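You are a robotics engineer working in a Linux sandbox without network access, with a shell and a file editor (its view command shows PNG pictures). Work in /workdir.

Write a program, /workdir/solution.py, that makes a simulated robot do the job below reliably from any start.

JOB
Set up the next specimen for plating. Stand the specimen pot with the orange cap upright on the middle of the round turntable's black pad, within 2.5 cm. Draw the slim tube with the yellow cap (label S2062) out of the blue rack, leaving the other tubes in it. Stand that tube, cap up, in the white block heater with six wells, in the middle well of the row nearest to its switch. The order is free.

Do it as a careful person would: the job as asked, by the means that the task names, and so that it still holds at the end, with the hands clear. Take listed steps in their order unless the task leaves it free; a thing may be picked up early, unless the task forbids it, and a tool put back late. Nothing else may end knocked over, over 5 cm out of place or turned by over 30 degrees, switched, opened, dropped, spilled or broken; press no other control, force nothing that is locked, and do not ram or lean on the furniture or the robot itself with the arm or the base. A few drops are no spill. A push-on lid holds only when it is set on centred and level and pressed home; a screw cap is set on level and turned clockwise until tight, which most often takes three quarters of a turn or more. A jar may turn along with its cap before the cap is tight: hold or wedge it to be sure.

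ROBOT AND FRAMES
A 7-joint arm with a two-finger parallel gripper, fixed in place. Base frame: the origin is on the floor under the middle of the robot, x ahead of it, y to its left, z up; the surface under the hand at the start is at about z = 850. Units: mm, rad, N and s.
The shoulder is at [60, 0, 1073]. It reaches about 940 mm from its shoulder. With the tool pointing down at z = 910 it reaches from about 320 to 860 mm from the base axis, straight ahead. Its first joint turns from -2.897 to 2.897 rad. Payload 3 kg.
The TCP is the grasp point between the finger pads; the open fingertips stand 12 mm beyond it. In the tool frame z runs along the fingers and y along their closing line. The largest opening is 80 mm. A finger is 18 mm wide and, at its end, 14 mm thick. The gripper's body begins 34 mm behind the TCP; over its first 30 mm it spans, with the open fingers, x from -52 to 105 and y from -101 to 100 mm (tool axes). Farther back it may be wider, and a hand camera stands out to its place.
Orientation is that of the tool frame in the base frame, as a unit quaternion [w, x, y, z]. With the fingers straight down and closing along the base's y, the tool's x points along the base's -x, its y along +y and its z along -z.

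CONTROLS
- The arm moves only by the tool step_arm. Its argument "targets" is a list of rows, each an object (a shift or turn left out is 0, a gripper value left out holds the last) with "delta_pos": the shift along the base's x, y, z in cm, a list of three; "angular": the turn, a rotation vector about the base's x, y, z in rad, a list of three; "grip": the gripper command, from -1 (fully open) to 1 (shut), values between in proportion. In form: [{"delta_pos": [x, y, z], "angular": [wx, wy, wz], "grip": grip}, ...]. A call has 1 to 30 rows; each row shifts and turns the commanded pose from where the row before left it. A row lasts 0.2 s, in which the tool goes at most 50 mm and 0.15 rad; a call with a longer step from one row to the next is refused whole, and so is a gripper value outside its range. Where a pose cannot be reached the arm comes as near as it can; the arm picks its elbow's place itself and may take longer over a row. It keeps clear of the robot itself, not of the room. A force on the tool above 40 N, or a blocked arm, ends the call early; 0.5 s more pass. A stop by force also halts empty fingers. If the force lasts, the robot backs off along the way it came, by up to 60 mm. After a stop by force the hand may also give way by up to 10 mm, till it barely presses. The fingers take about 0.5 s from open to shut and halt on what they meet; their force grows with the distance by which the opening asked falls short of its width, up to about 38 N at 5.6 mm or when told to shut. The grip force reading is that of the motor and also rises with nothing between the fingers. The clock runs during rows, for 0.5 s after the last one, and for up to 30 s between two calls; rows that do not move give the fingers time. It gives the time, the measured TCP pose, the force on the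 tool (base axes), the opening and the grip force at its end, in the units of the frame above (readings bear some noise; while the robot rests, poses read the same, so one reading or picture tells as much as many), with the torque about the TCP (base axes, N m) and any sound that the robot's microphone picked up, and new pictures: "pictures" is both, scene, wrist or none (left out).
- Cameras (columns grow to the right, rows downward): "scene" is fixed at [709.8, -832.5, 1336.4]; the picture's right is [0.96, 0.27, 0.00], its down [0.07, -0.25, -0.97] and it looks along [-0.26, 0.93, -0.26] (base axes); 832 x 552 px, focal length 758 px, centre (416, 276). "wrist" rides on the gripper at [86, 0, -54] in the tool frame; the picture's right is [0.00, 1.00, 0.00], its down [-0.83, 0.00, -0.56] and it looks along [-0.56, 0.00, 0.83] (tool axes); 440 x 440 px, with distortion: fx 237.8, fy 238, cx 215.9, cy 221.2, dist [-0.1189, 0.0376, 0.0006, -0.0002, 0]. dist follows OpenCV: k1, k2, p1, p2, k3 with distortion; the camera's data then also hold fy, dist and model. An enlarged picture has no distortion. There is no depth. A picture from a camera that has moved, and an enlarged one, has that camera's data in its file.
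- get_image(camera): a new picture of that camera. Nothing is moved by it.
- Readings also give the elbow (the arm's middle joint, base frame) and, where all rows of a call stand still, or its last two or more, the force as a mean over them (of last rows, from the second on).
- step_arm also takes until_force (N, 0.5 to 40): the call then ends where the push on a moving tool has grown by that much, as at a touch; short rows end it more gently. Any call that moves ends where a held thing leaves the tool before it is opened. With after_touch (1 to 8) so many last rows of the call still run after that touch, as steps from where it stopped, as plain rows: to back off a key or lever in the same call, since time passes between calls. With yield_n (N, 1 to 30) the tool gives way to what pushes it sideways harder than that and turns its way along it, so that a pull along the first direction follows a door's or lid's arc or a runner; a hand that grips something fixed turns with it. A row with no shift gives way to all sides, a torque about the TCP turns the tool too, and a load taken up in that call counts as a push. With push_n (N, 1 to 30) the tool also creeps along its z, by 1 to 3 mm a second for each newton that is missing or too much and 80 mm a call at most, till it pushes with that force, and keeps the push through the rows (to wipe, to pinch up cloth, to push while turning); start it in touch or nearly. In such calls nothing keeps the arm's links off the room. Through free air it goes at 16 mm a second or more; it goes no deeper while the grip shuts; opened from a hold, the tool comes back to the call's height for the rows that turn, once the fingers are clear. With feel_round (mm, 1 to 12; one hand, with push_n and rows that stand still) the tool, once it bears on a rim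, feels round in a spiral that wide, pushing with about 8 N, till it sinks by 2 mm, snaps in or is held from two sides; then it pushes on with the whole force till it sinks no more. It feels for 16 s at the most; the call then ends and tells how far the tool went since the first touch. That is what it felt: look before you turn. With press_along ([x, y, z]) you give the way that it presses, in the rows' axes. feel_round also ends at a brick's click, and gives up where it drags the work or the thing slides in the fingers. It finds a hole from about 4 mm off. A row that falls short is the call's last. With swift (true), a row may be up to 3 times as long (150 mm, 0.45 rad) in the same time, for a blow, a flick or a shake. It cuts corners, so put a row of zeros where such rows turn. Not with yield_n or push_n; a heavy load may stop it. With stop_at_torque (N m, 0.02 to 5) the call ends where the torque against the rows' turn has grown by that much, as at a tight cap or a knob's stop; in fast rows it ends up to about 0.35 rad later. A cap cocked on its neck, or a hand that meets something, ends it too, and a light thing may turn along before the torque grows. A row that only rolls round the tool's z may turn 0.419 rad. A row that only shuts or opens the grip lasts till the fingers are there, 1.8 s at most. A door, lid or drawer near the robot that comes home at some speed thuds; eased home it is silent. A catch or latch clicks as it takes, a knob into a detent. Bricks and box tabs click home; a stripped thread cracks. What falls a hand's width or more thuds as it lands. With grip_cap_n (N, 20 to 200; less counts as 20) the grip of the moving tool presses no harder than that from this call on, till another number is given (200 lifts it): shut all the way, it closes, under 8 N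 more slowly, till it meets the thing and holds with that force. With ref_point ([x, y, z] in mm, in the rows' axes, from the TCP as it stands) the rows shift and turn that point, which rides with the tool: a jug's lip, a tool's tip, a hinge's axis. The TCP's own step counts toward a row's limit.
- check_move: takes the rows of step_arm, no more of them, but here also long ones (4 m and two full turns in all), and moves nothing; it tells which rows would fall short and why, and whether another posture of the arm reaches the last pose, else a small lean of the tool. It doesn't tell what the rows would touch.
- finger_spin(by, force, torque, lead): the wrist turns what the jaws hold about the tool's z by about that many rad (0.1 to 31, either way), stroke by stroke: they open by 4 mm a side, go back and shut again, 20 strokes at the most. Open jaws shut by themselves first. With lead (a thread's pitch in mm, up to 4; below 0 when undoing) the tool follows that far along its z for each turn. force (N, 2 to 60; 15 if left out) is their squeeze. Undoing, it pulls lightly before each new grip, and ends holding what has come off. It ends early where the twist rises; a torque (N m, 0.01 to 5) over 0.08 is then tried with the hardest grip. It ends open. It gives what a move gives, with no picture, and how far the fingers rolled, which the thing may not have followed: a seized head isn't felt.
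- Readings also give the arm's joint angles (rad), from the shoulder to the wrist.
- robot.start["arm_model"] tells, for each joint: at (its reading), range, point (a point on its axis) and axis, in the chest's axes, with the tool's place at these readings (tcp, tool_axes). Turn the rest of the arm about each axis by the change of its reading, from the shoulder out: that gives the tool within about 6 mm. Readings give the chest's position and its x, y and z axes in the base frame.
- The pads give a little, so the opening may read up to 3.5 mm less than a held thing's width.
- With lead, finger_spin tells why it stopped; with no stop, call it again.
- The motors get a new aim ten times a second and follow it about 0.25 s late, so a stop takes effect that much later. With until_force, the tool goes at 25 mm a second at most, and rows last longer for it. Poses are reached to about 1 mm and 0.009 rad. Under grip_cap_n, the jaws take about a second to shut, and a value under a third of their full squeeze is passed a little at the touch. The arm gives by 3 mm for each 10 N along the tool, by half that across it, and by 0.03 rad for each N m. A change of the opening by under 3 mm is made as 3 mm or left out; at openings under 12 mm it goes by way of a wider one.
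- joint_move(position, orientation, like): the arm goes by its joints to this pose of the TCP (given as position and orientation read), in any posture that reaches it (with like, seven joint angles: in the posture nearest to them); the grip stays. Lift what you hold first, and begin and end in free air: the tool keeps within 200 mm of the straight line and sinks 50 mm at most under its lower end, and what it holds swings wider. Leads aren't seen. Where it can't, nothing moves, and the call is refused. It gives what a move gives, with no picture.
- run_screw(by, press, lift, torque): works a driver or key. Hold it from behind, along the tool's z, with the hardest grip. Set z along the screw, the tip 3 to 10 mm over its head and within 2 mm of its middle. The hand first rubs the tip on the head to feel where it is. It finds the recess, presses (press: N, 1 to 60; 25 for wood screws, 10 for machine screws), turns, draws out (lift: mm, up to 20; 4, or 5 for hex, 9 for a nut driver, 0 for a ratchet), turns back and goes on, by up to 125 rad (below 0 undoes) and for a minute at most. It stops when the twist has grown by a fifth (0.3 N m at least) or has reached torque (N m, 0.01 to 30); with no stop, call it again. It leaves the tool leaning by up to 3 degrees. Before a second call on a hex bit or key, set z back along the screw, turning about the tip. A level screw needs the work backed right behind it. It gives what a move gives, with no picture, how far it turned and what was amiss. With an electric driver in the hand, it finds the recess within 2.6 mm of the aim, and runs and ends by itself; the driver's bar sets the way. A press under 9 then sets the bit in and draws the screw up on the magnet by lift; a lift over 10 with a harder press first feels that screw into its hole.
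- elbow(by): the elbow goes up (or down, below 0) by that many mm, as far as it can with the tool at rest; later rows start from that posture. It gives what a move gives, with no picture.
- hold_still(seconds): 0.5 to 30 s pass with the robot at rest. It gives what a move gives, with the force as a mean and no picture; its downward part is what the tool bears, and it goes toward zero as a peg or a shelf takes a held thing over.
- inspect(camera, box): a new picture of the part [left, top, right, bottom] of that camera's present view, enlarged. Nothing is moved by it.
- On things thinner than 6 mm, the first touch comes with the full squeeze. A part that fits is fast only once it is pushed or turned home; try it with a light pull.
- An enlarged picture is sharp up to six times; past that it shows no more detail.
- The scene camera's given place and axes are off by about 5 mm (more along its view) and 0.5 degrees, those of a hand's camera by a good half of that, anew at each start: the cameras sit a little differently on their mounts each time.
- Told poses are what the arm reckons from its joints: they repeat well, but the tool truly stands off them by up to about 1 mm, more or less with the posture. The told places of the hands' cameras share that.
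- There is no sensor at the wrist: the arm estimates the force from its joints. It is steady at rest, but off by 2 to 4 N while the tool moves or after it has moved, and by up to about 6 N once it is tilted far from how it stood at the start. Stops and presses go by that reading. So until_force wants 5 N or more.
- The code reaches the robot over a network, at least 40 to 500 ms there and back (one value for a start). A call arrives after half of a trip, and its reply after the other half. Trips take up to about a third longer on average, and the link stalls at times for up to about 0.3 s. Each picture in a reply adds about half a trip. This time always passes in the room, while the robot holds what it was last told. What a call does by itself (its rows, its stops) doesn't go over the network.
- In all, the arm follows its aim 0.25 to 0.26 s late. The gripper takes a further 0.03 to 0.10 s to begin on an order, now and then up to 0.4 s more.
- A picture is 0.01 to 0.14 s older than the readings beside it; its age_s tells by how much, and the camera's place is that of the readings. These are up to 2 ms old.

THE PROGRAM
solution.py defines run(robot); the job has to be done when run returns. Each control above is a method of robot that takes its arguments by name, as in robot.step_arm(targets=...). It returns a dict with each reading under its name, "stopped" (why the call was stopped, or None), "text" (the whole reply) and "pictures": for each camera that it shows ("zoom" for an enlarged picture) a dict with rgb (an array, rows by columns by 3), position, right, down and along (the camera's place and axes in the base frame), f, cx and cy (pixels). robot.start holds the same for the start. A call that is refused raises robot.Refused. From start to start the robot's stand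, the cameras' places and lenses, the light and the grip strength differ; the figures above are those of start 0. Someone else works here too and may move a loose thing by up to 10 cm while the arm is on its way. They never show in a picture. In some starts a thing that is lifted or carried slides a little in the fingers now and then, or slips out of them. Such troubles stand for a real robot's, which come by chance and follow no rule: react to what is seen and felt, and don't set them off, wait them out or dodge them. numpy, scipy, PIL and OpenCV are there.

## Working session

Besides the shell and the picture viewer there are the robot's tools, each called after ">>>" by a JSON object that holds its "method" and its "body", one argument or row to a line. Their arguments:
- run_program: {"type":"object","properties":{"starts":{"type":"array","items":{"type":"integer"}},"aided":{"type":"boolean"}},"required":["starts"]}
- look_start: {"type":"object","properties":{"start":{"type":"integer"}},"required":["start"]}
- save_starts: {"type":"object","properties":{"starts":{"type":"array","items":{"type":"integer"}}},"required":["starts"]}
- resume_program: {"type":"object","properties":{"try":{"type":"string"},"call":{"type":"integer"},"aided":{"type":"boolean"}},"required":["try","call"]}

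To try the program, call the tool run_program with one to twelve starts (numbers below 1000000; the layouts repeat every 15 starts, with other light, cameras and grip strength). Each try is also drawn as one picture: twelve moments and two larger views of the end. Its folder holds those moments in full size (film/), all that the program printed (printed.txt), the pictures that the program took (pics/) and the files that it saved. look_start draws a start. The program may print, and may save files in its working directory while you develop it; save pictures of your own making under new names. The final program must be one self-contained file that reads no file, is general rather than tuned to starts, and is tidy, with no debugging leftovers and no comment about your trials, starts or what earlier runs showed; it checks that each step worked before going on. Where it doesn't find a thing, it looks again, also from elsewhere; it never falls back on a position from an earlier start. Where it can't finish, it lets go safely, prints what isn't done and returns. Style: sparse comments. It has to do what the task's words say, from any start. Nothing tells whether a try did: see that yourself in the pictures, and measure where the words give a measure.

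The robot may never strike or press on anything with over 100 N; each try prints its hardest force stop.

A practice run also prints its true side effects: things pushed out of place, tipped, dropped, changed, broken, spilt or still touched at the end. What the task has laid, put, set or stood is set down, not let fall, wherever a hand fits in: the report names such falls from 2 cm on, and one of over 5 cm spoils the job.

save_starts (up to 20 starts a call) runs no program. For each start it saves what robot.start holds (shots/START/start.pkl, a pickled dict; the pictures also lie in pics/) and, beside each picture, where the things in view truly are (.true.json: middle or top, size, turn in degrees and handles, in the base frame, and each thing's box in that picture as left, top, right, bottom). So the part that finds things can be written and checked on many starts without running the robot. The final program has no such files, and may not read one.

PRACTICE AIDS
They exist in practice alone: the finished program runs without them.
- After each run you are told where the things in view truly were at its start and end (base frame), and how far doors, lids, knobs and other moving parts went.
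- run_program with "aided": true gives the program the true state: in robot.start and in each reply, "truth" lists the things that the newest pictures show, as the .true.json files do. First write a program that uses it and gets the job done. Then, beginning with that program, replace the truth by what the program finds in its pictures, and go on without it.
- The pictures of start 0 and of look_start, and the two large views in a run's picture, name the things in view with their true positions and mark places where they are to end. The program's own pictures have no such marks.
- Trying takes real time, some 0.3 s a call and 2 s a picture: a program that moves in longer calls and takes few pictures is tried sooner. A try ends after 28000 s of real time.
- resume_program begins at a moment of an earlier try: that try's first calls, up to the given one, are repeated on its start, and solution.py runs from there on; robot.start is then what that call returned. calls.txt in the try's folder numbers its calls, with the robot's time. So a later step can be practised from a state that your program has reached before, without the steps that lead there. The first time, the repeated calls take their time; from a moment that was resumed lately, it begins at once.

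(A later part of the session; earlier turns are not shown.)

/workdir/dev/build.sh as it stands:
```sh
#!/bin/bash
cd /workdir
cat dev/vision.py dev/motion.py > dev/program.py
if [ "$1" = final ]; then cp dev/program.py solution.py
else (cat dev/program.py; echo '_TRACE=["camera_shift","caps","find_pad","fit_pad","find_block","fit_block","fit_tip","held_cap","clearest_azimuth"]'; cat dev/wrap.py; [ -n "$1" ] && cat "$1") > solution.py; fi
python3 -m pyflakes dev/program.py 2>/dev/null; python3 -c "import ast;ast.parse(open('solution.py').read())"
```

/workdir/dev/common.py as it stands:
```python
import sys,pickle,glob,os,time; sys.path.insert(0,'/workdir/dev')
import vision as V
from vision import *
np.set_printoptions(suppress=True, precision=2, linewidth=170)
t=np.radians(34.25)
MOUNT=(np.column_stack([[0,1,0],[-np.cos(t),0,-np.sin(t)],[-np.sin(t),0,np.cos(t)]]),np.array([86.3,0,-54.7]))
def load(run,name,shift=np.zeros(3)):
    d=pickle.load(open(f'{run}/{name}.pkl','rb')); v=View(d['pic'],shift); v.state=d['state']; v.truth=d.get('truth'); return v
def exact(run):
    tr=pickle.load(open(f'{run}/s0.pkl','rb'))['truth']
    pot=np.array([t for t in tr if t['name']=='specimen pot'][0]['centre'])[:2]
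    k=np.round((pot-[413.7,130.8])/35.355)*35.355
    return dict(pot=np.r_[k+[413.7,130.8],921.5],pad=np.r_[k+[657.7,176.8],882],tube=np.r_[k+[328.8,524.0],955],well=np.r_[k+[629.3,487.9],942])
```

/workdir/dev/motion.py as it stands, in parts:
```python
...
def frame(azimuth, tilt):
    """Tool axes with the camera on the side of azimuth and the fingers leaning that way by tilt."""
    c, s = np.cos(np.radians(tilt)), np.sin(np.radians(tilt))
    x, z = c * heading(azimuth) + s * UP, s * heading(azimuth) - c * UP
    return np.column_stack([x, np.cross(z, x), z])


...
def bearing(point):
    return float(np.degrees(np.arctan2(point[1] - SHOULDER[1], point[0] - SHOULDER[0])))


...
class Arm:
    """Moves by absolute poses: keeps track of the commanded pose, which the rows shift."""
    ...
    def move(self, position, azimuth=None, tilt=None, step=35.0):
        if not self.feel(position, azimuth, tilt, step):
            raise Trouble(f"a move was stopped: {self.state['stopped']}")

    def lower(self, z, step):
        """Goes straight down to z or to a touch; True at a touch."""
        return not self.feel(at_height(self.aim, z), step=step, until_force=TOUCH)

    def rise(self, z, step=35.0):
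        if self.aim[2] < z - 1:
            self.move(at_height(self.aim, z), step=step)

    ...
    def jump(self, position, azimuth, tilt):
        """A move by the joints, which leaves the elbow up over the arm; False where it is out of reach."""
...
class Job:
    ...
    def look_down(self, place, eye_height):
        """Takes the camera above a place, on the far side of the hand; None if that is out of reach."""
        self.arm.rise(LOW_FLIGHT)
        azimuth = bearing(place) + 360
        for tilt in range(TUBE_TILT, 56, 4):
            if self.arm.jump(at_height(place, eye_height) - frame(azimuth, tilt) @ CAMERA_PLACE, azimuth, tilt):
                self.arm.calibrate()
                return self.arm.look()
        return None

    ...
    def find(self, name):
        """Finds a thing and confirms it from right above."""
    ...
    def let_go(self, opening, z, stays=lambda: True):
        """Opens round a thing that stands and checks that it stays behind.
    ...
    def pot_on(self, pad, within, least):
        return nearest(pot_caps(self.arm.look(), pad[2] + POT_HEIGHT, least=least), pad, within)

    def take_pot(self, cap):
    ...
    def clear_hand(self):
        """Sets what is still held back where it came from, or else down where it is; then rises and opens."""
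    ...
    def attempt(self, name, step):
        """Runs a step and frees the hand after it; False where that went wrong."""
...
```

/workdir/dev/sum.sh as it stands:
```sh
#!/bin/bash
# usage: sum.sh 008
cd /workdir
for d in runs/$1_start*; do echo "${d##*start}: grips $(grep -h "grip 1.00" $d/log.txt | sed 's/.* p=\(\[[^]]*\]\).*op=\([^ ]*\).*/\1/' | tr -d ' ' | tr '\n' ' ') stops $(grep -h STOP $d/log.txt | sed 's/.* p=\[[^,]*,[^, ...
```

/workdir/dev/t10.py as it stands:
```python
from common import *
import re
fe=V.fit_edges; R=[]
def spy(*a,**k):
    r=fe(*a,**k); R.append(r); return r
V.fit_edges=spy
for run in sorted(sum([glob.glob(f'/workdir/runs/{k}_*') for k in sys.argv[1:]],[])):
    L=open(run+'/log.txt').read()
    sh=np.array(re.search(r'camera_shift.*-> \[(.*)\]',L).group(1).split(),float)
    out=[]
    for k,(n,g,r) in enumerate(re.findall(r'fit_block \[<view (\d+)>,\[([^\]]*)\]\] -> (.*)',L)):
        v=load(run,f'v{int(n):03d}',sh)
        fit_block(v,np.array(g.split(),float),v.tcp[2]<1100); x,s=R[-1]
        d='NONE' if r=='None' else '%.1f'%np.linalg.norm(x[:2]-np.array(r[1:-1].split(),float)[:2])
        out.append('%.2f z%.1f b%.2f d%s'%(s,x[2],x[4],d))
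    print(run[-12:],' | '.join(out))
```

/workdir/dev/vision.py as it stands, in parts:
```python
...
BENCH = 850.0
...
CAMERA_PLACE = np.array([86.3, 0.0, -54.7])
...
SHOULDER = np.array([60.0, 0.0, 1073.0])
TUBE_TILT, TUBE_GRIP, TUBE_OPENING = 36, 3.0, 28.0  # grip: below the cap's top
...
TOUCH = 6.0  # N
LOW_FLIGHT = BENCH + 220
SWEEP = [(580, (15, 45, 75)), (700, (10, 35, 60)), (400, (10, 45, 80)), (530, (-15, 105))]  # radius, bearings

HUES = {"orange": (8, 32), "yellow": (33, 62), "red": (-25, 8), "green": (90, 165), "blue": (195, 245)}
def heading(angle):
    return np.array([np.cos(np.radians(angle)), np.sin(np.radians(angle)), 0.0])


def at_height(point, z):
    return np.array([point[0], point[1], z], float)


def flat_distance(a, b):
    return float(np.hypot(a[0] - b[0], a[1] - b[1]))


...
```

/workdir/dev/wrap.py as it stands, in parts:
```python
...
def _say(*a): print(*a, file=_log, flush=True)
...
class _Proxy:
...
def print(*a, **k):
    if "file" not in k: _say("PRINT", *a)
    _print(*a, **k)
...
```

```bash
cd /workdir; dev/sum.sh 013; grep -h PRINT runs/013_*/log.txt | sort | uniq -c; tail -22 runs/013_start301/log.txt | cut -c1-170; cd dev; python3 t12.py 013 | grep -v "med 1.00 1.00"; python3 t10.py 013 2>&1 | tail -3
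```

```text
300: grips [329.6,523.7,951.9] [414.2,130.5,892.0]  stops 997.9 924.4  jm=9 tips=2/0 cal=1 ref=0
301: grips [401.0,665.5,951.9] [484.2,271.4,893.1]  stops 997.6 934.4  jm=8 tips=2/0 cal=1 ref=0
302: grips [435.5,629.9,952.1] [518.8,236.0,893.0]  stops 934.6  jm=9 tips=2/0 cal=1 ref=0
303: grips [365.2,559.7,952.0] [448.5,165.4,893.1]  stops 997.9 925.5  jm=8 tips=2/0 cal=1 ref=0
304: grips [365.0,629.8,951.9] [446.5,235.8,892.6]  stops 997.4 924.9  jm=9 tips=2/0 cal=2 ref=0
305: grips [294.8,558.9,952.4] [377.7,165.3,892.5]  stops 998.3 934.6  jm=9 tips=2/0 cal=1 ref=0
306: grips [400.9,523.7,952.4] [483.6,130.4,893.1]  stops 998.4 925.3  jm=9 tips=2/0 cal=1 ref=0
307: grips [329.9,523.8,951.6] [413.1,130.7,893.2]  stops 997.8 925.6  jm=8 tips=3/0 cal=1 ref=0
308: grips [400.6,665.8,951.8] [484.3,271.8,893.4]  stops 997.9 925.6  jm=9 tips=2/0 cal=1 ref=0
309: grips [435.5,630.1,951.4] [518.5,236.3,892.3]  stops 997.2 924.7  jm=8 tips=2/0 cal=1 ref=0
310: grips [365.0,558.8,952.1] [448.0,165.3,893.3]  stops 998.0 925.6  jm=9 tips=2/0 cal=1 ref=0
311: grips [365.3,630.5,951.5] [448.6,237.6,892.7]  stops 997.7 924.8  jm=8 tips=2/0 cal=1 ref=0
     12 PRINT Done.
  view 27 tcp [729.3 317.3 932.7] aim-tcp [-0.3  0.1 -0.3]
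    caps [<view 27>,orange,20.7,13.0,953.5,0.0,0.4] -> [[728.9 320.1 952.9]]
109.9 step_arm n=4  p=[728.2, 316.9, 1001.4] F=[1.6, -0.7, -1.4] op=58.3/0.1 q=[0.5, 0.7, -0.0, 1.2, 0.0, 1.2, -0.0]   
  view 28 tcp [ 729.2  317.2 1001.9] aim-tcp [-0.1  0.1  0.2]
    caps [<view 28>,orange,20.7,13.0,953.5,0.0,0.6] -> [[728.2 319.8 953.5]]
111.8 step_arm n=3  p=[728.1, 317.2, 1069.1] F=[1.2, -0.6, -1.3] op=58.3/0.1 q=[0.5, 0.7, -0.0, 1.1, 0.0, 1.4, -0.0]   
113.2 step_arm n=2 grip -1.00 p=[728.1, 317.2, 1069.3] F=[1.4, -0.5, -1.6] op=79.9/0.1 q=[0.5, 0.7, -0.0, 1.1, 0.0, 1.4, -0.0]   
118.4 joint_move n=0  p=[687.4, 616.0, 1155.2] F=[0.3, -2.6, -0.8] op=79.9/0.1 q=[0.7, 0.9, 0.3, 0.7, -0.3, 0.9, -3.1]   
  view 29 tcp [ 688.5  616.3 1155.3] aim-tcp [-0.3 -0.1 -0.1]
    find_block [<view 29>] -> [714.8 643.7 942. 45. ]
  view 30 tcp [ 688.4  616.4 1155.3] aim-tcp [-0.1 -0.1 -0. ]
    fit_block [<view 30>,[714.8 643.7 942. 45. ]] -> [714.6 642.2 942.6 44.9]
  view 31 tcp [ 688.4  616.3 1155.3] aim-tcp [-0.  0. -0.]
    caps [<view 31>,yellow,9.0,14.0,1001.6,0.0,0.6] -> [[ 702.2 630.1 1001.6]]
123.8 joint_move n=0  p=[695.6, 300.8, 1154.6] F=[2.0, -1.4, -0.6] op=79.9/0.0 q=[0.3, 0.2, 0.2, 1.9, -0.1, 0.5, -3.1]   
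  view 32 tcp [ 696.6  301.7 1154.7] aim-tcp [-0.4 -0.2  0.1]
    fit_pad [<view 32>,[668. 88.7 882. ],0.7] -> None
    fit_pad [<view 32>,[731. 319.7 882. ],0.7] -> [730.5 319.2 882. ]
    find_pad [<view 32>] -> [730.5 319.2 882. ]
  view 33 tcp [ 696.7  301.7 1154.8] aim-tcp [-0.2 -0.1  0. ]
    caps [<view 33>,orange,20.7,13.0,953.5,0.0,0.7] -> [[729.6 321.5 953.5]]
PRINT Done.
cal 13 med 1.00 0.68(013/304:1) 0.75(013/302:1) 0.86(013/300:1)
orange least0.4 z920 dz-30 12 med 0.50 0.50(013/300:25) 0.50(013/302:25) 0.50(013/303:24)
orange least0.4 z940 dz-30 12 med 0.94 0.72(013/310:28) 0.75(013/304:29) 0.88(013/301:27)
orange least0.6 z920 dz120 12 med 1.00 0.99(013/304:22) 0.99(013/300:21) 1.00(013/301:20)
orange least0.6 z920 dz270 12 med 1.00 0.69(013/308:2) 0.71(013/303:2) 0.72(013/309:2)
orange least0.7 z940 dz210 17 med 1.00 0.75(013/305:19) 0.78(013/311:18) 0.95(013/304:20)
orange none 10 med 0.58 0.63(013/301:18) 0.63(013/308:19) 0.58(013/309:18)
pad0.5 z940 False 12 med 0.80 0.78(013/300:27) 0.79(013/303:26) 0.79(013/305:27)
pad0.5 z980 False 12 med 0.87 0.81(013/305:26) 0.82(013/301:25) 0.83(013/302:26)
pad0.7 z1140 True 18 med 0.34 0.42(013/306:18) 0.40(013/305:18) 0.37(013/307:33)
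pad0.7 z1180 True 8 med 0.37 0.49(013/310:2) 0.39(013/305:2) 0.39(013/304:2)
tip 25 med 1.00 0.98(013/300:14) 0.98(013/304:15) 1.00(013/300:15)
yellow least0.5 z1040 dz0 25 med 0.90 0.85(013/304:16) 0.86(013/311:13) 0.86(013/303:13)
yellow least0.5 z1060 dz0 12 med 0.88 0.86(013/307:12) 0.86(013/303:12) 0.86(013/304:14)
yellow least0.6 z1000 dz150 12 med 1.00 0.98(013/304:33) 1.00(013/300:32) 1.00(013/301:31)
yellow least0.6 z940 dz0 12 med 0.97 0.93(013/303:11) 0.94(013/308:12) 0.94(013/301:11)
yellow least0.6 z940 dz120 12 med 1.00 0.99(013/308:9) 1.00(013/300:9) 1.00(013/301:8)
yellow least0.6 z940 dz30 12 med 1.00 0.96(013/308:11) 0.96(013/303:10) 0.97(013/305:11)
yellow none 16 med 0.00 0.25(013/308:2) 0.25(013/306:2) 0.25(013/300:2)
    fit_block(v,np.array(g.split(),float),v.tcp[2]<1100); x,s=R[-1]
    ~~~~~~~~~^^^^^^^^^^^^^^^^^^^^^^^^^^^^^^^^^^^^^^^^^^^
TypeError: fit_block() takes 2 positional arguments but 3 were given
```

View /workdir/runs/013_start301/film.png

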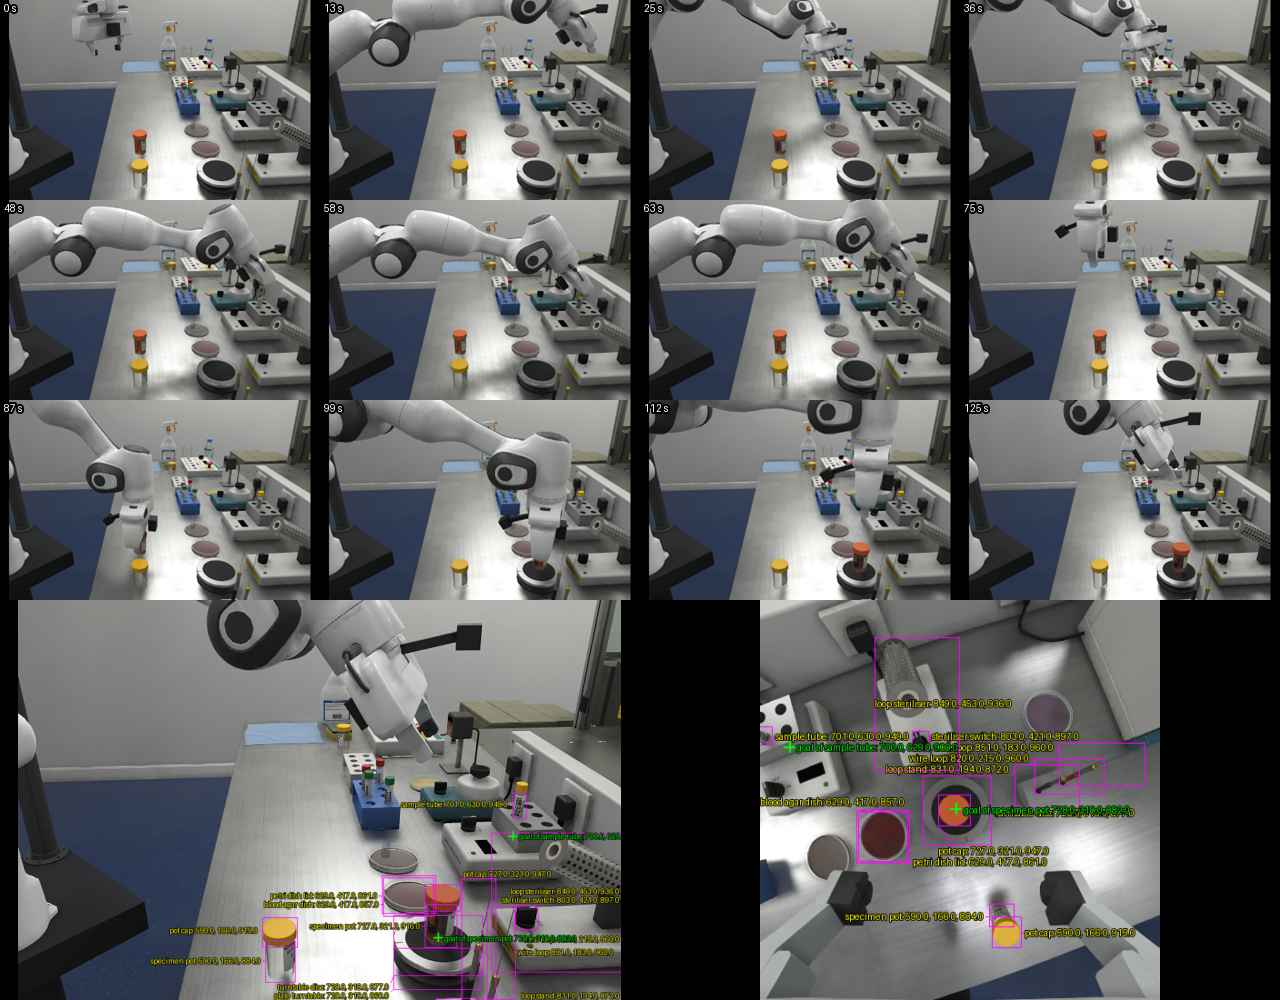

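```bash
cd /workdir && sed -n '/grip 1.00/,/grip -1.00/p' runs/013_start302/log.txt | cut -c1-150 | head -42; echo; sed -n '/grip 1.00/,/grip -1.00/p' runs/013_start305/log.txt | cut -c1-150 | grep -v view | head -22
```

```text
29.9 step_arm n=2 grip 1.00 p=[435.5, 629.9, 952.1] F=[-0.6, -1.9, 2.5] op=17.7/39.1 q=[1.3, 0.6, -0.2, 1.6, -0.7, 0.8, -1.5]   
31.7 step_arm n=6  p=[435.5, 629.5, 1071.0] F=[-0.3, -2.0, 0.1] op=17.7/39.1 q=[1.3, 0.5, -0.2, 1.5, -0.6, 0.9, -1.7]   
35.3 step_arm n=11  p=[735.6, 594.0, 1071.9] F=[0.6, -3.6, -0.5] op=17.7/39.4 q=[0.6, 1.1, 0.2, 0.7, -0.2, 0.8, -3.1]   
  view 13 tcp [ 735.1  593.8 1072.5] aim-tcp [ 0.2 -0.1 -0.6]
    fit_block [<view 13>,[748.4 606.1 943.2 44.8]] -> [748.1 606.6 943.5 44.8]
    caps [<view 13>,yellow,9.0,14.0,1075.5,20,0.5] -> [[ 734.4 593.1 1075.2]]
    held_cap [<view 13>,[ 734.4 593.2 1075.5]] -> [ 734.4 593.1 1075.1]
37.3 step_arm n=2  p=[735.5, 593.6, 1049.3] F=[-0.6, -2.1, 1.3] op=17.7/39.5 q=[0.6, 1.0, 0.2, 0.7, -0.2, 0.7, -3.1]   
  view 14 tcp [ 735.4  593.6 1049.3] aim-tcp [-0.2  0.   0.2]
    fit_block [<view 14>,[748.1 606.6 943.5 44.8]] -> [748.2 606.8 943.2 44.7]
    caps [<view 14>,yellow,9.0,14.0,1052.3,20,0.5] -> [[ 734.6 592.9 1052. ]]
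    held_cap [<view 14>,[ 734.6 592.9 1052.3]] -> [ 734.6 592.9 1052.1]
    fit_tip [<view 14>,[734.7 592.8 951.1]] -> [734.7 592.9 951.1]
38.3 step_arm n=1  p=[736.2, 595.0, 1048.3] F=[-0.6, -2.1, 0.9] op=17.7/38.7 q=[0.6, 1.1, 0.2, 0.7, -0.2, 0.8, -3.1]   
  view 15 tcp [ 735.8  594.4 1049. ] aim-tcp [0.1 0.2 0.2]
    fit_block [<view 15>,[748.2 606.8 943.2 44.7]] -> [748.4 606.5 944. 44.7]
    caps [<view 15>,yellow,9.0,14.0,1052.0,20,0.5] -> [[ 735.1 593.7 1051.7]]
    held_cap [<view 15>,[ 735.1 593.7 1052. ]] -> [ 735.1 593.7 1051.7]
    fit_tip [<view 15>,[735.1 593.7 950.7]] -> [735.2 593.7 950.7]
39.3 step_arm n=1  p=[736.4, 594.9, 1048.7] F=[-0.5, -2.0, 1.1] op=17.7/39.2 q=[0.6, 1.1, 0.2, 0.7, -0.2, 0.8, -3.1]   
41.5 step_arm n=8  p=[736.8, 594.7, 1036.8] F=[0.7, -2.0, 2.5] op=17.7/38.7 q=[0.6, 1.1, 0.2, 0.7, -0.2, 0.7, -3.1]   
43.6 step_arm n=8  p=[737.0, 595.1, 1005.5] F=[0.2, -2.3, 2.6] op=17.7/38.9 q=[0.6, 1.1, 0.2, 0.8, -0.2, 0.7, -3.1]   
46.0 step_arm n=9  p=[736.9, 595.0, 997.9] F=[-1.0, -1.7, 7.3] op=17.7/39.3 q=[0.6, 1.1, 0.2, 0.8, -0.2, 0.6, -3.1]   
47.4 step_arm n=2 grip 0.41 p=[736.9, 594.9, 997.9] F=[-0.4, -1.8, 2.4] op=23.5/0.2 q=[0.6, 1.1, 0.2, 0.8, -0.2, 0.6, -3.1]   
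48.2 step_arm n=1  p=[736.8, 594.8, 992.7] F=[-0.3, -2.2, 3.5] op=23.5/0.1 q=[0.6, 1.1, 0.2, 0.8, -0.2, 0.6, -3.1]   
49.3 step_arm n=2 grip 0.15 p=[736.8, 594.8, 992.9] F=[-0.3, -2.1, 3.6] op=33.6/0.0 q=[0.6, 1.1, 0.2, 0.8, -0.2, 0.6, -3.1]   
50.3 step_arm n=2  p=[736.8, 594.7, 1007.3] F=[-0.6, -3.1, 0.5] op=33.6/0.1 q=[0.6, 1.1, 0.2, 0.8, -0.2, 0.7, -3.1]   
  view 16 tcp [ 736.6  594.5 1007.3] aim-tcp [-0.1  0.   0.3]
    caps [<view 16>,yellow,9.0,14.0,1003.0,0.0,0.6] -> [[ 736.6 594. 1003. ]]
51.6 step_arm n=3  p=[736.8, 594.7, 1057.2] F=[0.8, -3.1, 0.4] op=33.6/0.0 q=[0.6, 1.1, 0.2, 0.7, -0.2, 0.8, -3.1]   
  view 17 tcp [ 736.8  594.4 1057.8] aim-tcp [-0.1  0.1 -0.1]
    caps [<view 17>,yellow,9.0,14.0,1003.0,0.0,0.6] -> [[ 736.3 593.7 1003. ]]
52.5 step_arm n=1  p=[736.1, 594.3, 1069.7] F=[1.0, -2.3, 0.2] op=33.6/0.1 q=[0.6, 1.1, 0.2, 0.6, -0.2, 0.8, -3.1]   
53.9 step_arm n=2 grip -1.00 p=[736.1, 594.4, 1069.8] F=[1.0, -2.4, 0.7] op=80.0/0.0 q=[0.6, 1.1, 0.2, 0.6, -0.2, 0.8, -3.1]   
74.0 step_arm n=2 grip 1.00 p=[518.8, 236.0, 893.0] F=[-0.4, -0.5, 1.0] op=33.1/39.5 q=[0.4, 0.2, 0.1, 2.3, -0.0, 0.6, 0.0]   
75.6 step_arm n=5  p=[518.6, 236.3, 985.1] F=[-0.6, 0.7, -0.3] op=33.9/0.0 q=[0.4, 0.0, 0.1, 2.3, 0.0, 0.8, 0.0]   
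77.9 step_arm n=9  p=[765.7, 283.5, 985.7] F=[-1.9, -0.4, -1.0] op=33.3/39.4 q=[0.4, 0.8, -0.0, 1.1, 0.0, 1.2, -0.0]   
  view 26 tcp [765.  283.1 985.5] aim-tcp [-0.2 -0.  -0.2]
    fit_pad [<view 26>,[764.6 283. 882. ],0.5] -> [762.8 282.3 882. ]
78.8 step_arm n=1  p=[763.5, 282.3, 985.3] F=[-1.0, 0.1, 0.2] op=33.3/38.8 q=[0.4, 0.8, -0.0, 1.1, 0.0, 1.2, -0.0]   
80.0 step_arm n=3  p=[763.7, 282.3, 955.2] F=[-0.7, -1.4, -0.1] op=33.3/38.6 q=[0.4, 0.8, -0.0, 1.2, 0.0, 1.2, -0.0]   
  view 27 tcp [763.  281.9 955.5] aim-tcp [-0.1  0.1 -0.2]

32.3 step_arm n=2 grip 1.00 p=[294.8, 558.9, 952.4] F=[-1.6, 0.6, 1.0] op=17.5/41.2 q=[1.1, 0.3, 0.2, 2.1, -0.9, 0.9, -1.2]   
34.1 step_arm n=6  p=[294.4, 558.9, 1071.7] F=[-1.2, 0.3, -1.5] op=17.5/41.5 q=[1.1, 0.1, 0.2, 2.0, -0.8, 1.0, -1.4]   
37.1 step_arm n=11  p=[594.9, 521.4, 1071.2] F=[0.3, -1.0, -0.8] op=17.5/40.9 q=[0.5, 0.4, 0.3, 1.8, -0.2, 0.3, -3.0]   
38.5 step_arm n=2  p=[594.1, 522.0, 1048.6] F=[1.2, 1.3, 1.0] op=17.5/41.4 q=[0.5, 0.4, 0.3, 1.8, -0.3, 0.3, -2.9]   
39.8 step_arm n=1  p=[595.4, 523.6, 1048.8] F=[0.0, 0.5, 1.2] op=17.5/40.9 q=[0.5, 0.4, 0.3, 1.8, -0.3, 0.3, -2.9]   
41.0 step_arm n=1  p=[595.4, 523.6, 1048.8] F=[0.0, 0.4, 1.4] op=17.5/41.4 q=[0.5, 0.4, 0.3, 1.8, -0.3, 0.3, -2.9]   
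43.5 step_arm n=9  p=[595.8, 523.1, 1036.4] F=[0.0, 1.2, -0.8] op=17.5/40.6 q=[0.5, 0.4, 0.3, 1.8, -0.3, 0.3, -2.9]   
45.7 step_arm n=8  p=[595.9, 523.3, 1005.5] F=[-0.1, -0.6, 1.5] op=17.5/40.8 q=[0.5, 0.5, 0.2, 1.8, -0.3, 0.2, -2.9]   
48.4 step_arm n=9  p=[595.0, 523.2, 998.3] F=[-0.6, 0.4, 2.2] op=17.5/40.5 q=[0.5, 0.5, 0.2, 1.8, -0.3, 0.2, -2.9] STOP stopped in row 9: the force on
49.7 step_arm n=2 grip 0.41 p=[595.0, 523.2, 998.2] F=[-0.4, 0.4, 1.3] op=23.6/0.1 q=[0.5, 0.5, 0.2, 1.8, -0.3, 0.2, -2.9]   
50.5 step_arm n=1  p=[595.0, 523.0, 997.4] F=[-0.9, 1.4, 1.2] op=23.6/0.1 q=[0.5, 0.5, 0.2, 1.8, -0.3, 0.2, -2.9]   
51.8 step_arm n=2 grip 0.15 p=[594.9, 522.9, 997.4] F=[-1.0, 1.3, 1.2] op=33.4/0.1 q=[0.5, 0.5, 0.2, 1.8, -0.3, 0.2, -2.9]   
52.9 step_arm n=2  p=[595.4, 523.2, 1006.4] F=[-0.7, -0.8, -1.2] op=33.4/0.1 q=[0.5, 0.5, 0.2, 1.8, -0.3, 0.2, -2.9]   
54.4 step_arm n=3  p=[595.6, 522.9, 1056.7] F=[0.8, 0.7, 0.2] op=33.4/0.1 q=[0.5, 0.4, 0.3, 1.8, -0.3, 0.3, -2.9]   
55.5 step_arm n=1  p=[595.3, 523.4, 1069.9] F=[-1.3, 0.7, 1.4] op=33.4/0.1 q=[0.5, 0.4, 0.3, 1.8, -0.3, 0.4, -3.0]   
56.9 step_arm n=2 grip -1.00 p=[595.4, 523.4, 1070.0] F=[-1.3, 0.7, 1.6] op=79.4/0.1 q=[0.5, 0.4, 0.3, 1.8, -0.3, 0.4, -3.0]   
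79.3 step_arm n=2 grip 1.00 p=[377.7, 165.3, 892.5] F=[-1.7, -0.7, 3.3] op=33.2/41.2 q=[0.4, -0.2, 0.0, 2.9, 0.0, 0.5, -0.0]   
80.9 step_arm n=5  p=[377.4, 165.0, 984.4] F=[-0.6, -0.2, 0.0] op=33.2/40.7 q=[0.4, -0.5, 0.0, 2.8, 0.0, 0.8, -0.0]   
83.3 step_arm n=9  p=[622.5, 210.4, 984.2] F=[-0.3, -2.3, 1.5] op=33.2/40.7 q=[0.4, 0.2, -0.0, 2.0, 0.0, 0.9, -0.0]   
84.4 step_arm n=1  p=[622.2, 211.6, 984.0] F=[-0.9, -1.0, -0.4] op=33.2/40.7 q=[0.4, 0.2, -0.0, 2.0, 0.0, 0.9, 0.0]   
85.4 step_arm n=2  p=[622.3, 211.8, 954.8] F=[-0.4, -0.7, 1.5] op=33.2/41.3 q=[0.4, 0.3, -0.0, 2.0, 0.0, 0.8, 0.0]   
86.5 step_arm n=1  p=[622.3, 211.8, 955.0] F=[-0.5, -0.7, 1.4] op=33.2/40.6 q=[0.4, 0.3, -0.0, 2.0, 0.0, 0.8, 0.0]   
```

```bash
cd /workdir && cat > dev/e8.py <<'EOF'

def run(robot):
    robot=_Proxy(robot); arm=Arm(robot)
    _say([ (j['range']) for j in robot.start['arm_model']['joints']] if 'joints' in robot.start['arm_model'] else robot.start['arm_model'])
    for r in (340,320,300,280,260):
        p=SHOULDER+r*heading(45)
        _say('=== r',r)
        try:
            if not arm.jump(at_height(p,1150),225,0): _say('no jump'); continue
            for z in (1051,991,941,893,985,1150):
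                arm.move(at_height(p,z),step=25)
        except Trouble as e:
            _say('TROUBLE',e); 
            try: arm.rise(1150)
            except Trouble as e: _say('TROUBLE2',e)
EOF
dev/build.sh dev/e8.py
```

```text
(no output)
```

>>> {"method": "run_program", "body": {
  "starts": [305]
}}

```text
start 305: the program ran to its end; ended at 49 s after 33 calls; force stops 0; side effects: none; picture: runs/014_start305/film.png
truly, at the start (base frame, mm): specimen pot middle [378.0, 166.0, 884.0], turned 135.0 degrees; turntable's pad top [622.0, 212.0, 882.0], turned 135.0 degrees; sample tube middle [293.0, 559.0, 903.0], turned -32.0 degrees; block heater's middle front well top [594.0, 523.0, 900.0], turned 135.0 degrees; tube cap middle [268.0, 534.0, 948.0], turned -65.0 degrees; tube cap middle [293.0, 508.0, 948.0], turned -54.0 degrees; tube cap middle [268.0, 585.0, 948.0], turned -43.0 degrees; tube cap middle [293.0, 559.0, 948.0], turned -32.0 degrees; sample tube middle [268.0, 534.0, 903.0], turned -65.0 degrees; tube cap middle [344.0, 508.0, 948.0], turned -21.0 degrees; sample tube middle [293.0, 508.0, 903.0], turned -54.0 degrees; sample tube middle [268.0, 585.0, 903.0], turned -43.0 degrees; blue tube rack middle [293.0, 534.0, 875.0], turned -45.0 degrees; sample tube middle [344.0, 508.0, 903.0], turned -21.0 degrees; white tube rack middle [159.0, 668.0, 875.0], turned -45.0 degrees
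truly, at the end (base frame, mm): specimen pot middle [378.0, 166.0, 884.0], turned 135.0 degrees; turntable's pad top [622.0, 212.0, 882.0], turned 135.0 degrees; sample tube middle [293.0, 559.0, 903.0], turned -32.0 degrees; block heater's middle front well top [594.0, 523.0, 900.0], turned 135.0 degrees; pot cap middle [378.0, 166.0, 915.0], turned 135.0 degrees; pot cap middle [484.0, 60.0, 915.0], turned 135.0 degrees; specimen pot middle [484.0, 60.0, 884.0], turned 135.0 degrees; tube cap middle [293.0, 508.0, 948.0], turned -54.0 degrees; tube cap middle [344.0, 508.0, 948.0], turned -21.0 degrees; petri dish lid middle [438.0, 389.0, 861.0], turned -20.0 degrees; tube cap middle [268.0, 534.0, 948.0], turned -65.0 degrees; chocolate agar dish middle [438.0, 389.0, 857.0], turned -20.0 degrees; sample tube middle [293.0, 508.0, 903.0], turned -54.0 degrees; petri dish lid middle [523.0, 311.0, 861.0], turned -45.0 degrees; sample tube middle [344.0, 508.0, 903.0], turned -21.0 degrees; blood agar dish middle [523.0, 311.0, 857.0], turned -45.0 degrees
```

```bash
cd /workdir && cut -c1-200 runs/014_start305/log.txt
```

```text
{'at': [1.21876, -0.46845, 0.23981, 2.2595, 0.11083, 1.34006, 1.40813], 'range': [[-2.86234, 2.86234], [-1.72788, 1.72788], [-2.86234, 2.86234], [0.10472, 3.03687], [-2.86234, 2.86234], [-0.57596, 3.1
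=== r 340
2.8 joint_move n=0  p=[300.5, 240.6, 1150.0] F=[0.4, -0.7, 0.3] op=80.0/0.1 q=[0.8, -0.7, 0.0, 2.5, 0.0, 1.3, -0.0]   
4.2 step_arm n=4  p=[300.4, 240.8, 1050.8] F=[-2.0, -0.5, 0.8] op=80.0/0.0 q=[0.8, -0.6, 0.0, 2.7, 0.0, 1.1, -0.0]   
5.5 step_arm n=3  p=[300.3, 240.3, 991.1] F=[0.0, 0.0, 2.7] op=80.0/0.1 q=[0.8, -0.5, 0.0, 2.8, 0.0, 0.9, -0.0]   
6.8 step_arm n=3  p=[300.5, 240.2, 940.4] F=[0.4, 0.4, 0.8] op=80.0/0.0 q=[0.8, -0.4, 0.0, 2.9, 0.0, 0.7, -0.0]   
8.1 step_arm n=2  p=[299.6, 240.4, 892.8] F=[0.8, -0.3, 2.2] op=80.0/0.0 q=[0.7, -0.3, 0.1, 2.9, 0.0, 0.5, -0.0]   
9.5 step_arm n=4  p=[300.5, 239.8, 984.9] F=[-0.2, -0.2, -0.2] op=80.0/0.1 q=[0.7, -0.5, 0.0, 2.8, 0.0, 0.8, -0.0]   
11.6 step_arm n=7  p=[300.4, 240.5, 1149.6] F=[-0.9, -1.5, 1.3] op=80.0/0.0 q=[0.7, -0.7, 0.0, 2.5, 0.0, 1.3, -0.0]   
=== r 320
12.5 joint_move n=0  p=[286.1, 226.3, 1150.5] F=[-0.9, -1.2, 1.3] op=80.0/0.0 q=[0.8, -0.8, 0.0, 2.6, 0.0, 1.4, -0.0]   
14.0 step_arm n=4  p=[286.5, 225.8, 1051.1] F=[-0.5, -1.1, 2.3] op=80.0/0.1 q=[0.8, -0.7, 0.0, 2.8, 0.0, 1.1, -0.0]   
15.2 step_arm n=3  p=[286.4, 226.4, 991.0] F=[-0.1, 0.5, 1.8] op=80.0/0.1 q=[0.8, -0.6, 0.0, 2.9, 0.0, 0.9, -0.0]   
16.5 step_arm n=3  p=[286.1, 226.1, 940.7] F=[-0.2, -1.4, 2.4] op=80.0/0.1 q=[0.8, -0.5, 0.0, 2.9, 0.0, 0.7, -0.0]   
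17.6 step_arm n=2  p=[286.5, 226.6, 893.2] F=[-0.7, -1.5, 2.4] op=80.0/0.2 q=[0.8, -0.3, 0.0, 3.0, 0.0, 0.5, -0.0]   
19.0 step_arm n=4  p=[285.6, 226.1, 984.3] F=[0.6, 0.6, 1.0] op=80.0/0.0 q=[0.8, -0.6, 0.0, 2.9, 0.0, 0.9, -0.0]   
21.0 step_arm n=7  p=[285.8, 226.0, 1150.6] F=[-0.3, 0.0, -1.1] op=80.0/0.0 q=[0.8, -0.8, 0.0, 2.6, 0.0, 1.4, -0.0]   
=== r 300
22.0 joint_move n=0  p=[272.2, 211.8, 1150.0] F=[0.9, 0.2, -0.4] op=80.0/0.1 q=[0.8, -0.8, 0.0, 2.6, 0.0, 1.4, -0.0]   
23.4 step_arm n=4  p=[271.9, 212.3, 1050.9] F=[-0.2, -1.5, 1.8] op=80.0/0.1 q=[0.8, -0.8, 0.0, 2.8, 0.0, 1.1, -0.0]   
24.7 step_arm n=3  p=[272.0, 212.3, 990.8] F=[-0.8, -0.9, 1.6] op=80.0/0.1 q=[0.8, -0.7, 0.0, 2.9, 0.0, 0.9, -0.0]   
25.9 step_arm n=3  p=[272.6, 212.2, 940.8] F=[-0.3, -0.9, 2.1] op=80.0/0.0 q=[0.8, -0.6, 0.0, 3.0, 0.0, 0.7, -0.0]   
27.0 step_arm n=2  p=[272.6, 212.1, 893.2] F=[0.5, -0.2, 1.9] op=80.0/0.0 q=[0.8, -0.4, 0.0, 3.0, 0.0, 0.5, -0.0]   
28.4 step_arm n=4  p=[271.5, 211.4, 984.9] F=[-1.8, -0.8, 0.1] op=80.0/0.0 q=[0.8, -0.7, 0.0, 2.9, 0.0, 0.9, -0.0]   
30.5 step_arm n=7  p=[271.8, 211.9, 1149.9] F=[-0.1, -0.8, -0.7] op=80.0/0.0 q=[0.8, -0.8, 0.0, 2.6, 0.0, 1.4, -0.0]   
=== r 280
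31.4 joint_move n=0  p=[258.5, 198.2, 1149.4] F=[-0.1, 0.0, 0.7] op=80.0/0.0 q=[0.8, -0.9, 0.0, 2.6, 0.0, 1.4, -0.0]   
32.9 step_arm n=4  p=[257.8, 198.3, 1051.0] F=[-0.4, 0.2, 1.9] op=80.0/0.1 q=[0.8, -0.9, 0.0, 2.9, 0.0, 1.2, -0.0]   
34.1 step_arm n=3  p=[257.5, 197.5, 991.5] F=[0.3, -1.2, 1.6] op=80.0/0.0 q=[0.8, -0.8, 0.0, 3.0, 0.0, 1.0, -0.0]   
35.5 step_arm n=3  p=[257.6, 197.8, 940.4] F=[-0.2, -0.4, 2.7] op=80.0/0.1 q=[0.3, -0.8, 0.6, 3.0, 0.6, 0.8, -0.4]   
36.8 step_arm n=2  p=[258.1, 198.2, 892.8] F=[-0.6, -1.4, 2.4] op=80.0/0.1 q=[0.1, -0.7, 1.0, 3.0, 0.9, 0.8, -0.6]   
38.2 step_arm n=4  p=[257.3, 197.6, 985.3] F=[0.3, -1.0, 0.4] op=80.0/0.0 q=[0.1, -1.0, 0.8, 3.0, 0.7, 1.1, -0.5]   
40.3 step_arm n=7  p=[258.0, 197.5, 1149.4] F=[-0.6, -0.4, 0.9] op=80.0/0.0 q=[0.1, -1.1, 0.5, 2.6, 0.4, 1.6, -0.5]   
=== r 260
42.4 joint_move n=0  p=[244.2, 183.7, 1149.9] F=[0.2, -1.2, 0.6] op=80.0/0.0 q=[0.8, -1.0, 0.0, 2.7, 0.0, 1.5, -0.0]   
43.9 step_arm n=4  p=[243.5, 183.4, 1050.3] F=[-0.3, -0.2, 1.9] op=80.0/0.0 q=[0.8, -1.0, 0.0, 2.9, 0.0, 1.2, -0.0]   
45.9 step_arm n=3  p=[243.8, 183.8, 992.0] F=[-1.1, -0.9, 0.8] op=80.0/0.2 q=[0.6, -0.9, 0.2, 3.0, 0.2, 1.0, -0.2]   
47.1 step_arm n=3  p=[243.6, 183.9, 964.3] F=[0.6, -0.8, 1.3] op=80.0/0.0 q=[0.2, -1.0, 0.8, 3.0, 0.7, 1.1, -0.5]   
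TROUBLE the arm fell short of its aim
48.9 step_arm n=6  p=[243.4, 183.7, 1150.2] F=[-0.5, -1.7, 1.2] op=80.0/0.1 q=[0.1, -1.2, 0.5, 2.6, 0.4, 1.6, -0.5]   
```

```bash
cd /workdir && python3 - <<'EOF'
s=open('dev/motion.py').read()
s=s.replace('''        azimuth = bearing(place) + 360
        for tilt in range(TUBE_TILT, 56, 4):
            if self.arm.jump(at_height(place, eye_height) - frame(azimuth, tilt) @ CAMERA_PLACE, azimuth, tilt):
''','''        azimuth = bearing(place) + 360
        eye = at_height(SHOULDER + max(flat_distance(place, SHOULDER), NEAREST_LOOK) * heading(azimuth), eye_height)
        for tilt in range(TUBE_TILT, 56, 4):
            if self.arm.jump(eye - frame(azimuth, tilt) @ CAMERA_PLACE, azimuth, tilt):
''')
open('dev/motion.py','w').write(s)
s=open('dev/vision.py').read()
s=s.replace("LOW_FLIGHT = BENCH + 220\n","LOW_FLIGHT = BENCH + 220\nNEAREST_LOOK = 400.0\n")
open('dev/vision.py','w').write(s)
EOF
cat > dev/e9.py <<'EOF'

# the robot itself puts the pot somewhere else; the job then starts from a stale place
def run(robot):
    robot=_Proxy(robot); arm=Arm(robot); job=Job(arm)
    home=job.find("pot"); cap=home
    for k,(d,a) in enumerate([(75,225),(100,-45),(100,25),(100,135)]):
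        _say('=== case',k)
        job.take_pot(cap); arm.rise(1000)
        to=home+d*heading(a)
        az=bearing(to)+180 if k!=1 else 135+180-90*0
        arm.move(at_height(to,1000),az if k!=1 else 135)
        arm.lower(885,4); job.let_go(50,892); job.clear_hand()
        job.places['pot']=home
        if k%2==0:
            ok=job.attempt('pot',job.stand_pot)
        else:
            f=job.find; job.find=lambda n: home if n=='pot' else f(n)
            ok=job.attempt('pot',job.stand_pot); job.find=f
        if not ok: ok=job.attempt('pot',job.stand_pot)
        pad=job.find('pad'); cap=job.pot_on(pad,55,0.7)
        print('case',k,ok,cap-pad)
EOF
dev/build.sh dev/e9.py
```

```text
(no output)
```

>>> {"method": "run_program", "body": {
  "starts": [305,302]
}}

```text
start 305: the program ran to its end; ended at 350 s after 251 calls; force stops 0; side effects: none; picture: runs/015_start305/film.png
truly, at the start (base frame, mm): specimen pot middle [378.0, 166.0, 884.0], turned 135.0 degrees; turntable's pad top [622.0, 212.0, 882.0], turned 135.0 degrees; sample tube middle [293.0, 559.0, 903.0], turned -32.0 degrees; block heater's middle front well top [594.0, 523.0, 900.0], turned 135.0 degrees; tube cap middle [268.0, 534.0, 948.0], turned -65.0 degrees; tube cap middle [293.0, 508.0, 948.0], turned -54.0 degrees; tube cap middle [268.0, 585.0, 948.0], turned -43.0 degrees; tube cap middle [293.0, 559.0, 948.0], turned -32.0 degrees; sample tube middle [268.0, 534.0, 903.0], turned -65.0 degrees; tube cap middle [344.0, 508.0, 948.0], turned -21.0 degrees; sample tube middle [293.0, 508.0, 903.0], turned -54.0 degrees; sample tube middle [268.0, 585.0, 903.0], turned -43.0 degrees; blue tube rack middle [293.0, 534.0, 875.0], turned -45.0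 degrees; sample tube middle [344.0, 508.0, 903.0], turned -21.0 degrees; white tube rack middle [159.0, 668.0, 875.0], turned -45.0 degrees
truly, at the end (base frame, mm): specimen pot middle [623.0, 213.0, 916.0], turned 92.0 degrees; turntable's pad top [622.0, 212.0, 882.0], turned 135.0 degrees; sample tube middle [293.0, 559.0, 903.0], turned -32.0 degrees; block heater's middle front well top [594.0, 523.0, 900.0], turned 135.0 degrees; pot cap middle [623.0, 213.0, 947.0], turned 92.0 degrees; wire loop middle [714.0, 108.0, 960.0], turned 135.0 degrees; turntable disc middle [622.0, 212.0, 877.0], turned to -0.4 degrees (shut 0.0, open 360.0); wire loop middle [745.0, 77.0, 960.0], turned 135.0 degrees; pot cap middle [484.0, 60.0, 915.0], turned 135.0 degrees; plate turntable middle [622.0, 212.0, 860.0], turned -45.0 degrees; steriliser switch middle [697.0, 315.0, 897.0], turned to 0.0 degrees (shut 0.0, open 90.0); petri dish lid middle [523.0, 311.0, 861.0], turned -45.0 degrees; specimen pot middle [484.0, 60.0, 884.0], turned 135.0 degrees; blood agar dish middle [523.0, 311.0, 857.0], turned -45.0 degrees; loop stand middle [725.0, 88.0, 872.0], turned -45.0 degrees; loop steriliser middle [742.0, 346.0, 936.0], turned -45.0 degrees
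truly, parts that move: vortex mixer switch turns from 0 (shut) to 90 (open) degrees: 0 at the start, 0 to 0 on the way, 0 at the end; block heater switch turns from 0 (shut) to 90 (open) degrees: 0 at the start, 0 to 0 on the way, 0 at the end; turntable disc turns from 0 (shut) to 360 (open) degrees: 0 at the start, -1 to 0 on the way, -0.4 at the end; steriliser switch turns from 0 (shut) to 90 (open) degrees: 0 at the start, 0 to 0 on the way, 0 at the end
case 0 True [ 0.1  0.2 71.5]
case 1 True [ 0.2  0.6 71.5]
case 2 True [ 0.2  0.9 71.5]
case 3 True [ 0.7  1.1 71.5]

start 302: the program crashed; ended at 88 s after 69 calls; force stops 0; side effects: none; picture: runs/015_start302/film.png
truly, at the start (base frame, mm): specimen pot middle [520.0, 237.0, 884.0], turned 135.0 degrees; turntable's pad top [764.0, 283.0, 882.0], turned 135.0 degrees; sample tube middle [435.0, 630.0, 903.0], turned -32.0 degrees; block heater's middle front well top [735.0, 594.0, 900.0], turned 135.0 degrees; pot cap middle [626.0, 131.0, 915.0], turned 135.0 degrees; specimen pot middle [626.0, 131.0, 884.0], turned 135.0 degrees; pot cap middle [520.0, 237.0, 915.0], turned 135.0 degrees
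truly, at the end (base frame, mm): specimen pot middle [764.0, 283.0, 916.0], turned 130.0 degrees; turntable's pad top [764.0, 283.0, 882.0], turned 134.0 degrees; sample tube middle [435.0, 630.0, 903.0], turned -32.0 degrees; block heater's middle front well top [735.0, 594.0, 900.0], turned 135.0 degrees; pot cap middle [764.0, 283.0, 947.0], turned 130.0 degrees; wire loop middle [855.0, 179.0, 960.0], turned 135.0 degrees; turntable disc middle [764.0, 283.0, 877.0], turned to -0.9 degrees (shut 0.0, open 360.0); wire loop middle [886.0, 148.0, 960.0], turned 135.0 degrees; pot cap middle [626.0, 131.0, 915.0], turned 135.0 degrees; plate turntable middle [764.0, 283.0, 860.0], turned -45.0 degrees; steriliser switch middle [838.0, 385.0, 897.0], turned to 0.0 degrees (shut 0.0, open 90.0); petri dish lid middle [665.0, 382.0, 861.0], turned -45.0 degrees; specimen pot middle [626.0, 131.0, 884.0], turned 135.0 degrees; blood agar dish middle [665.0, 382.0, 857.0], turned -45.0 degrees; loop stand middle [866.0, 159.0, 872.0], turned -45.0 degrees; loop steriliser middle [884.0, 417.0, 936.0], turned -45.0 degrees
truly, parts that move: turntable disc turns from 0 (shut) to 360 (open) degrees: 0 at the start, -0.9 to 0 on the way, -0.9 at the end; steriliser switch turns from 0 (shut) to 90 (open) degrees: 0 at the start, 0 to 0 on the way, 0 at the end
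case 0 True [-0.1 -0.4 71.5]
Traceback (most recent call last):
  File "solution.py", line 856, in run
    job.take_pot(cap); arm.rise(1000)
    ~~~~~~~~~~~~^^^^^
  File "solution.py", line 746, in take_pot
    raise Trouble("the pot is out of reach")
<run_path>.Trouble: the pot is out of reach
```

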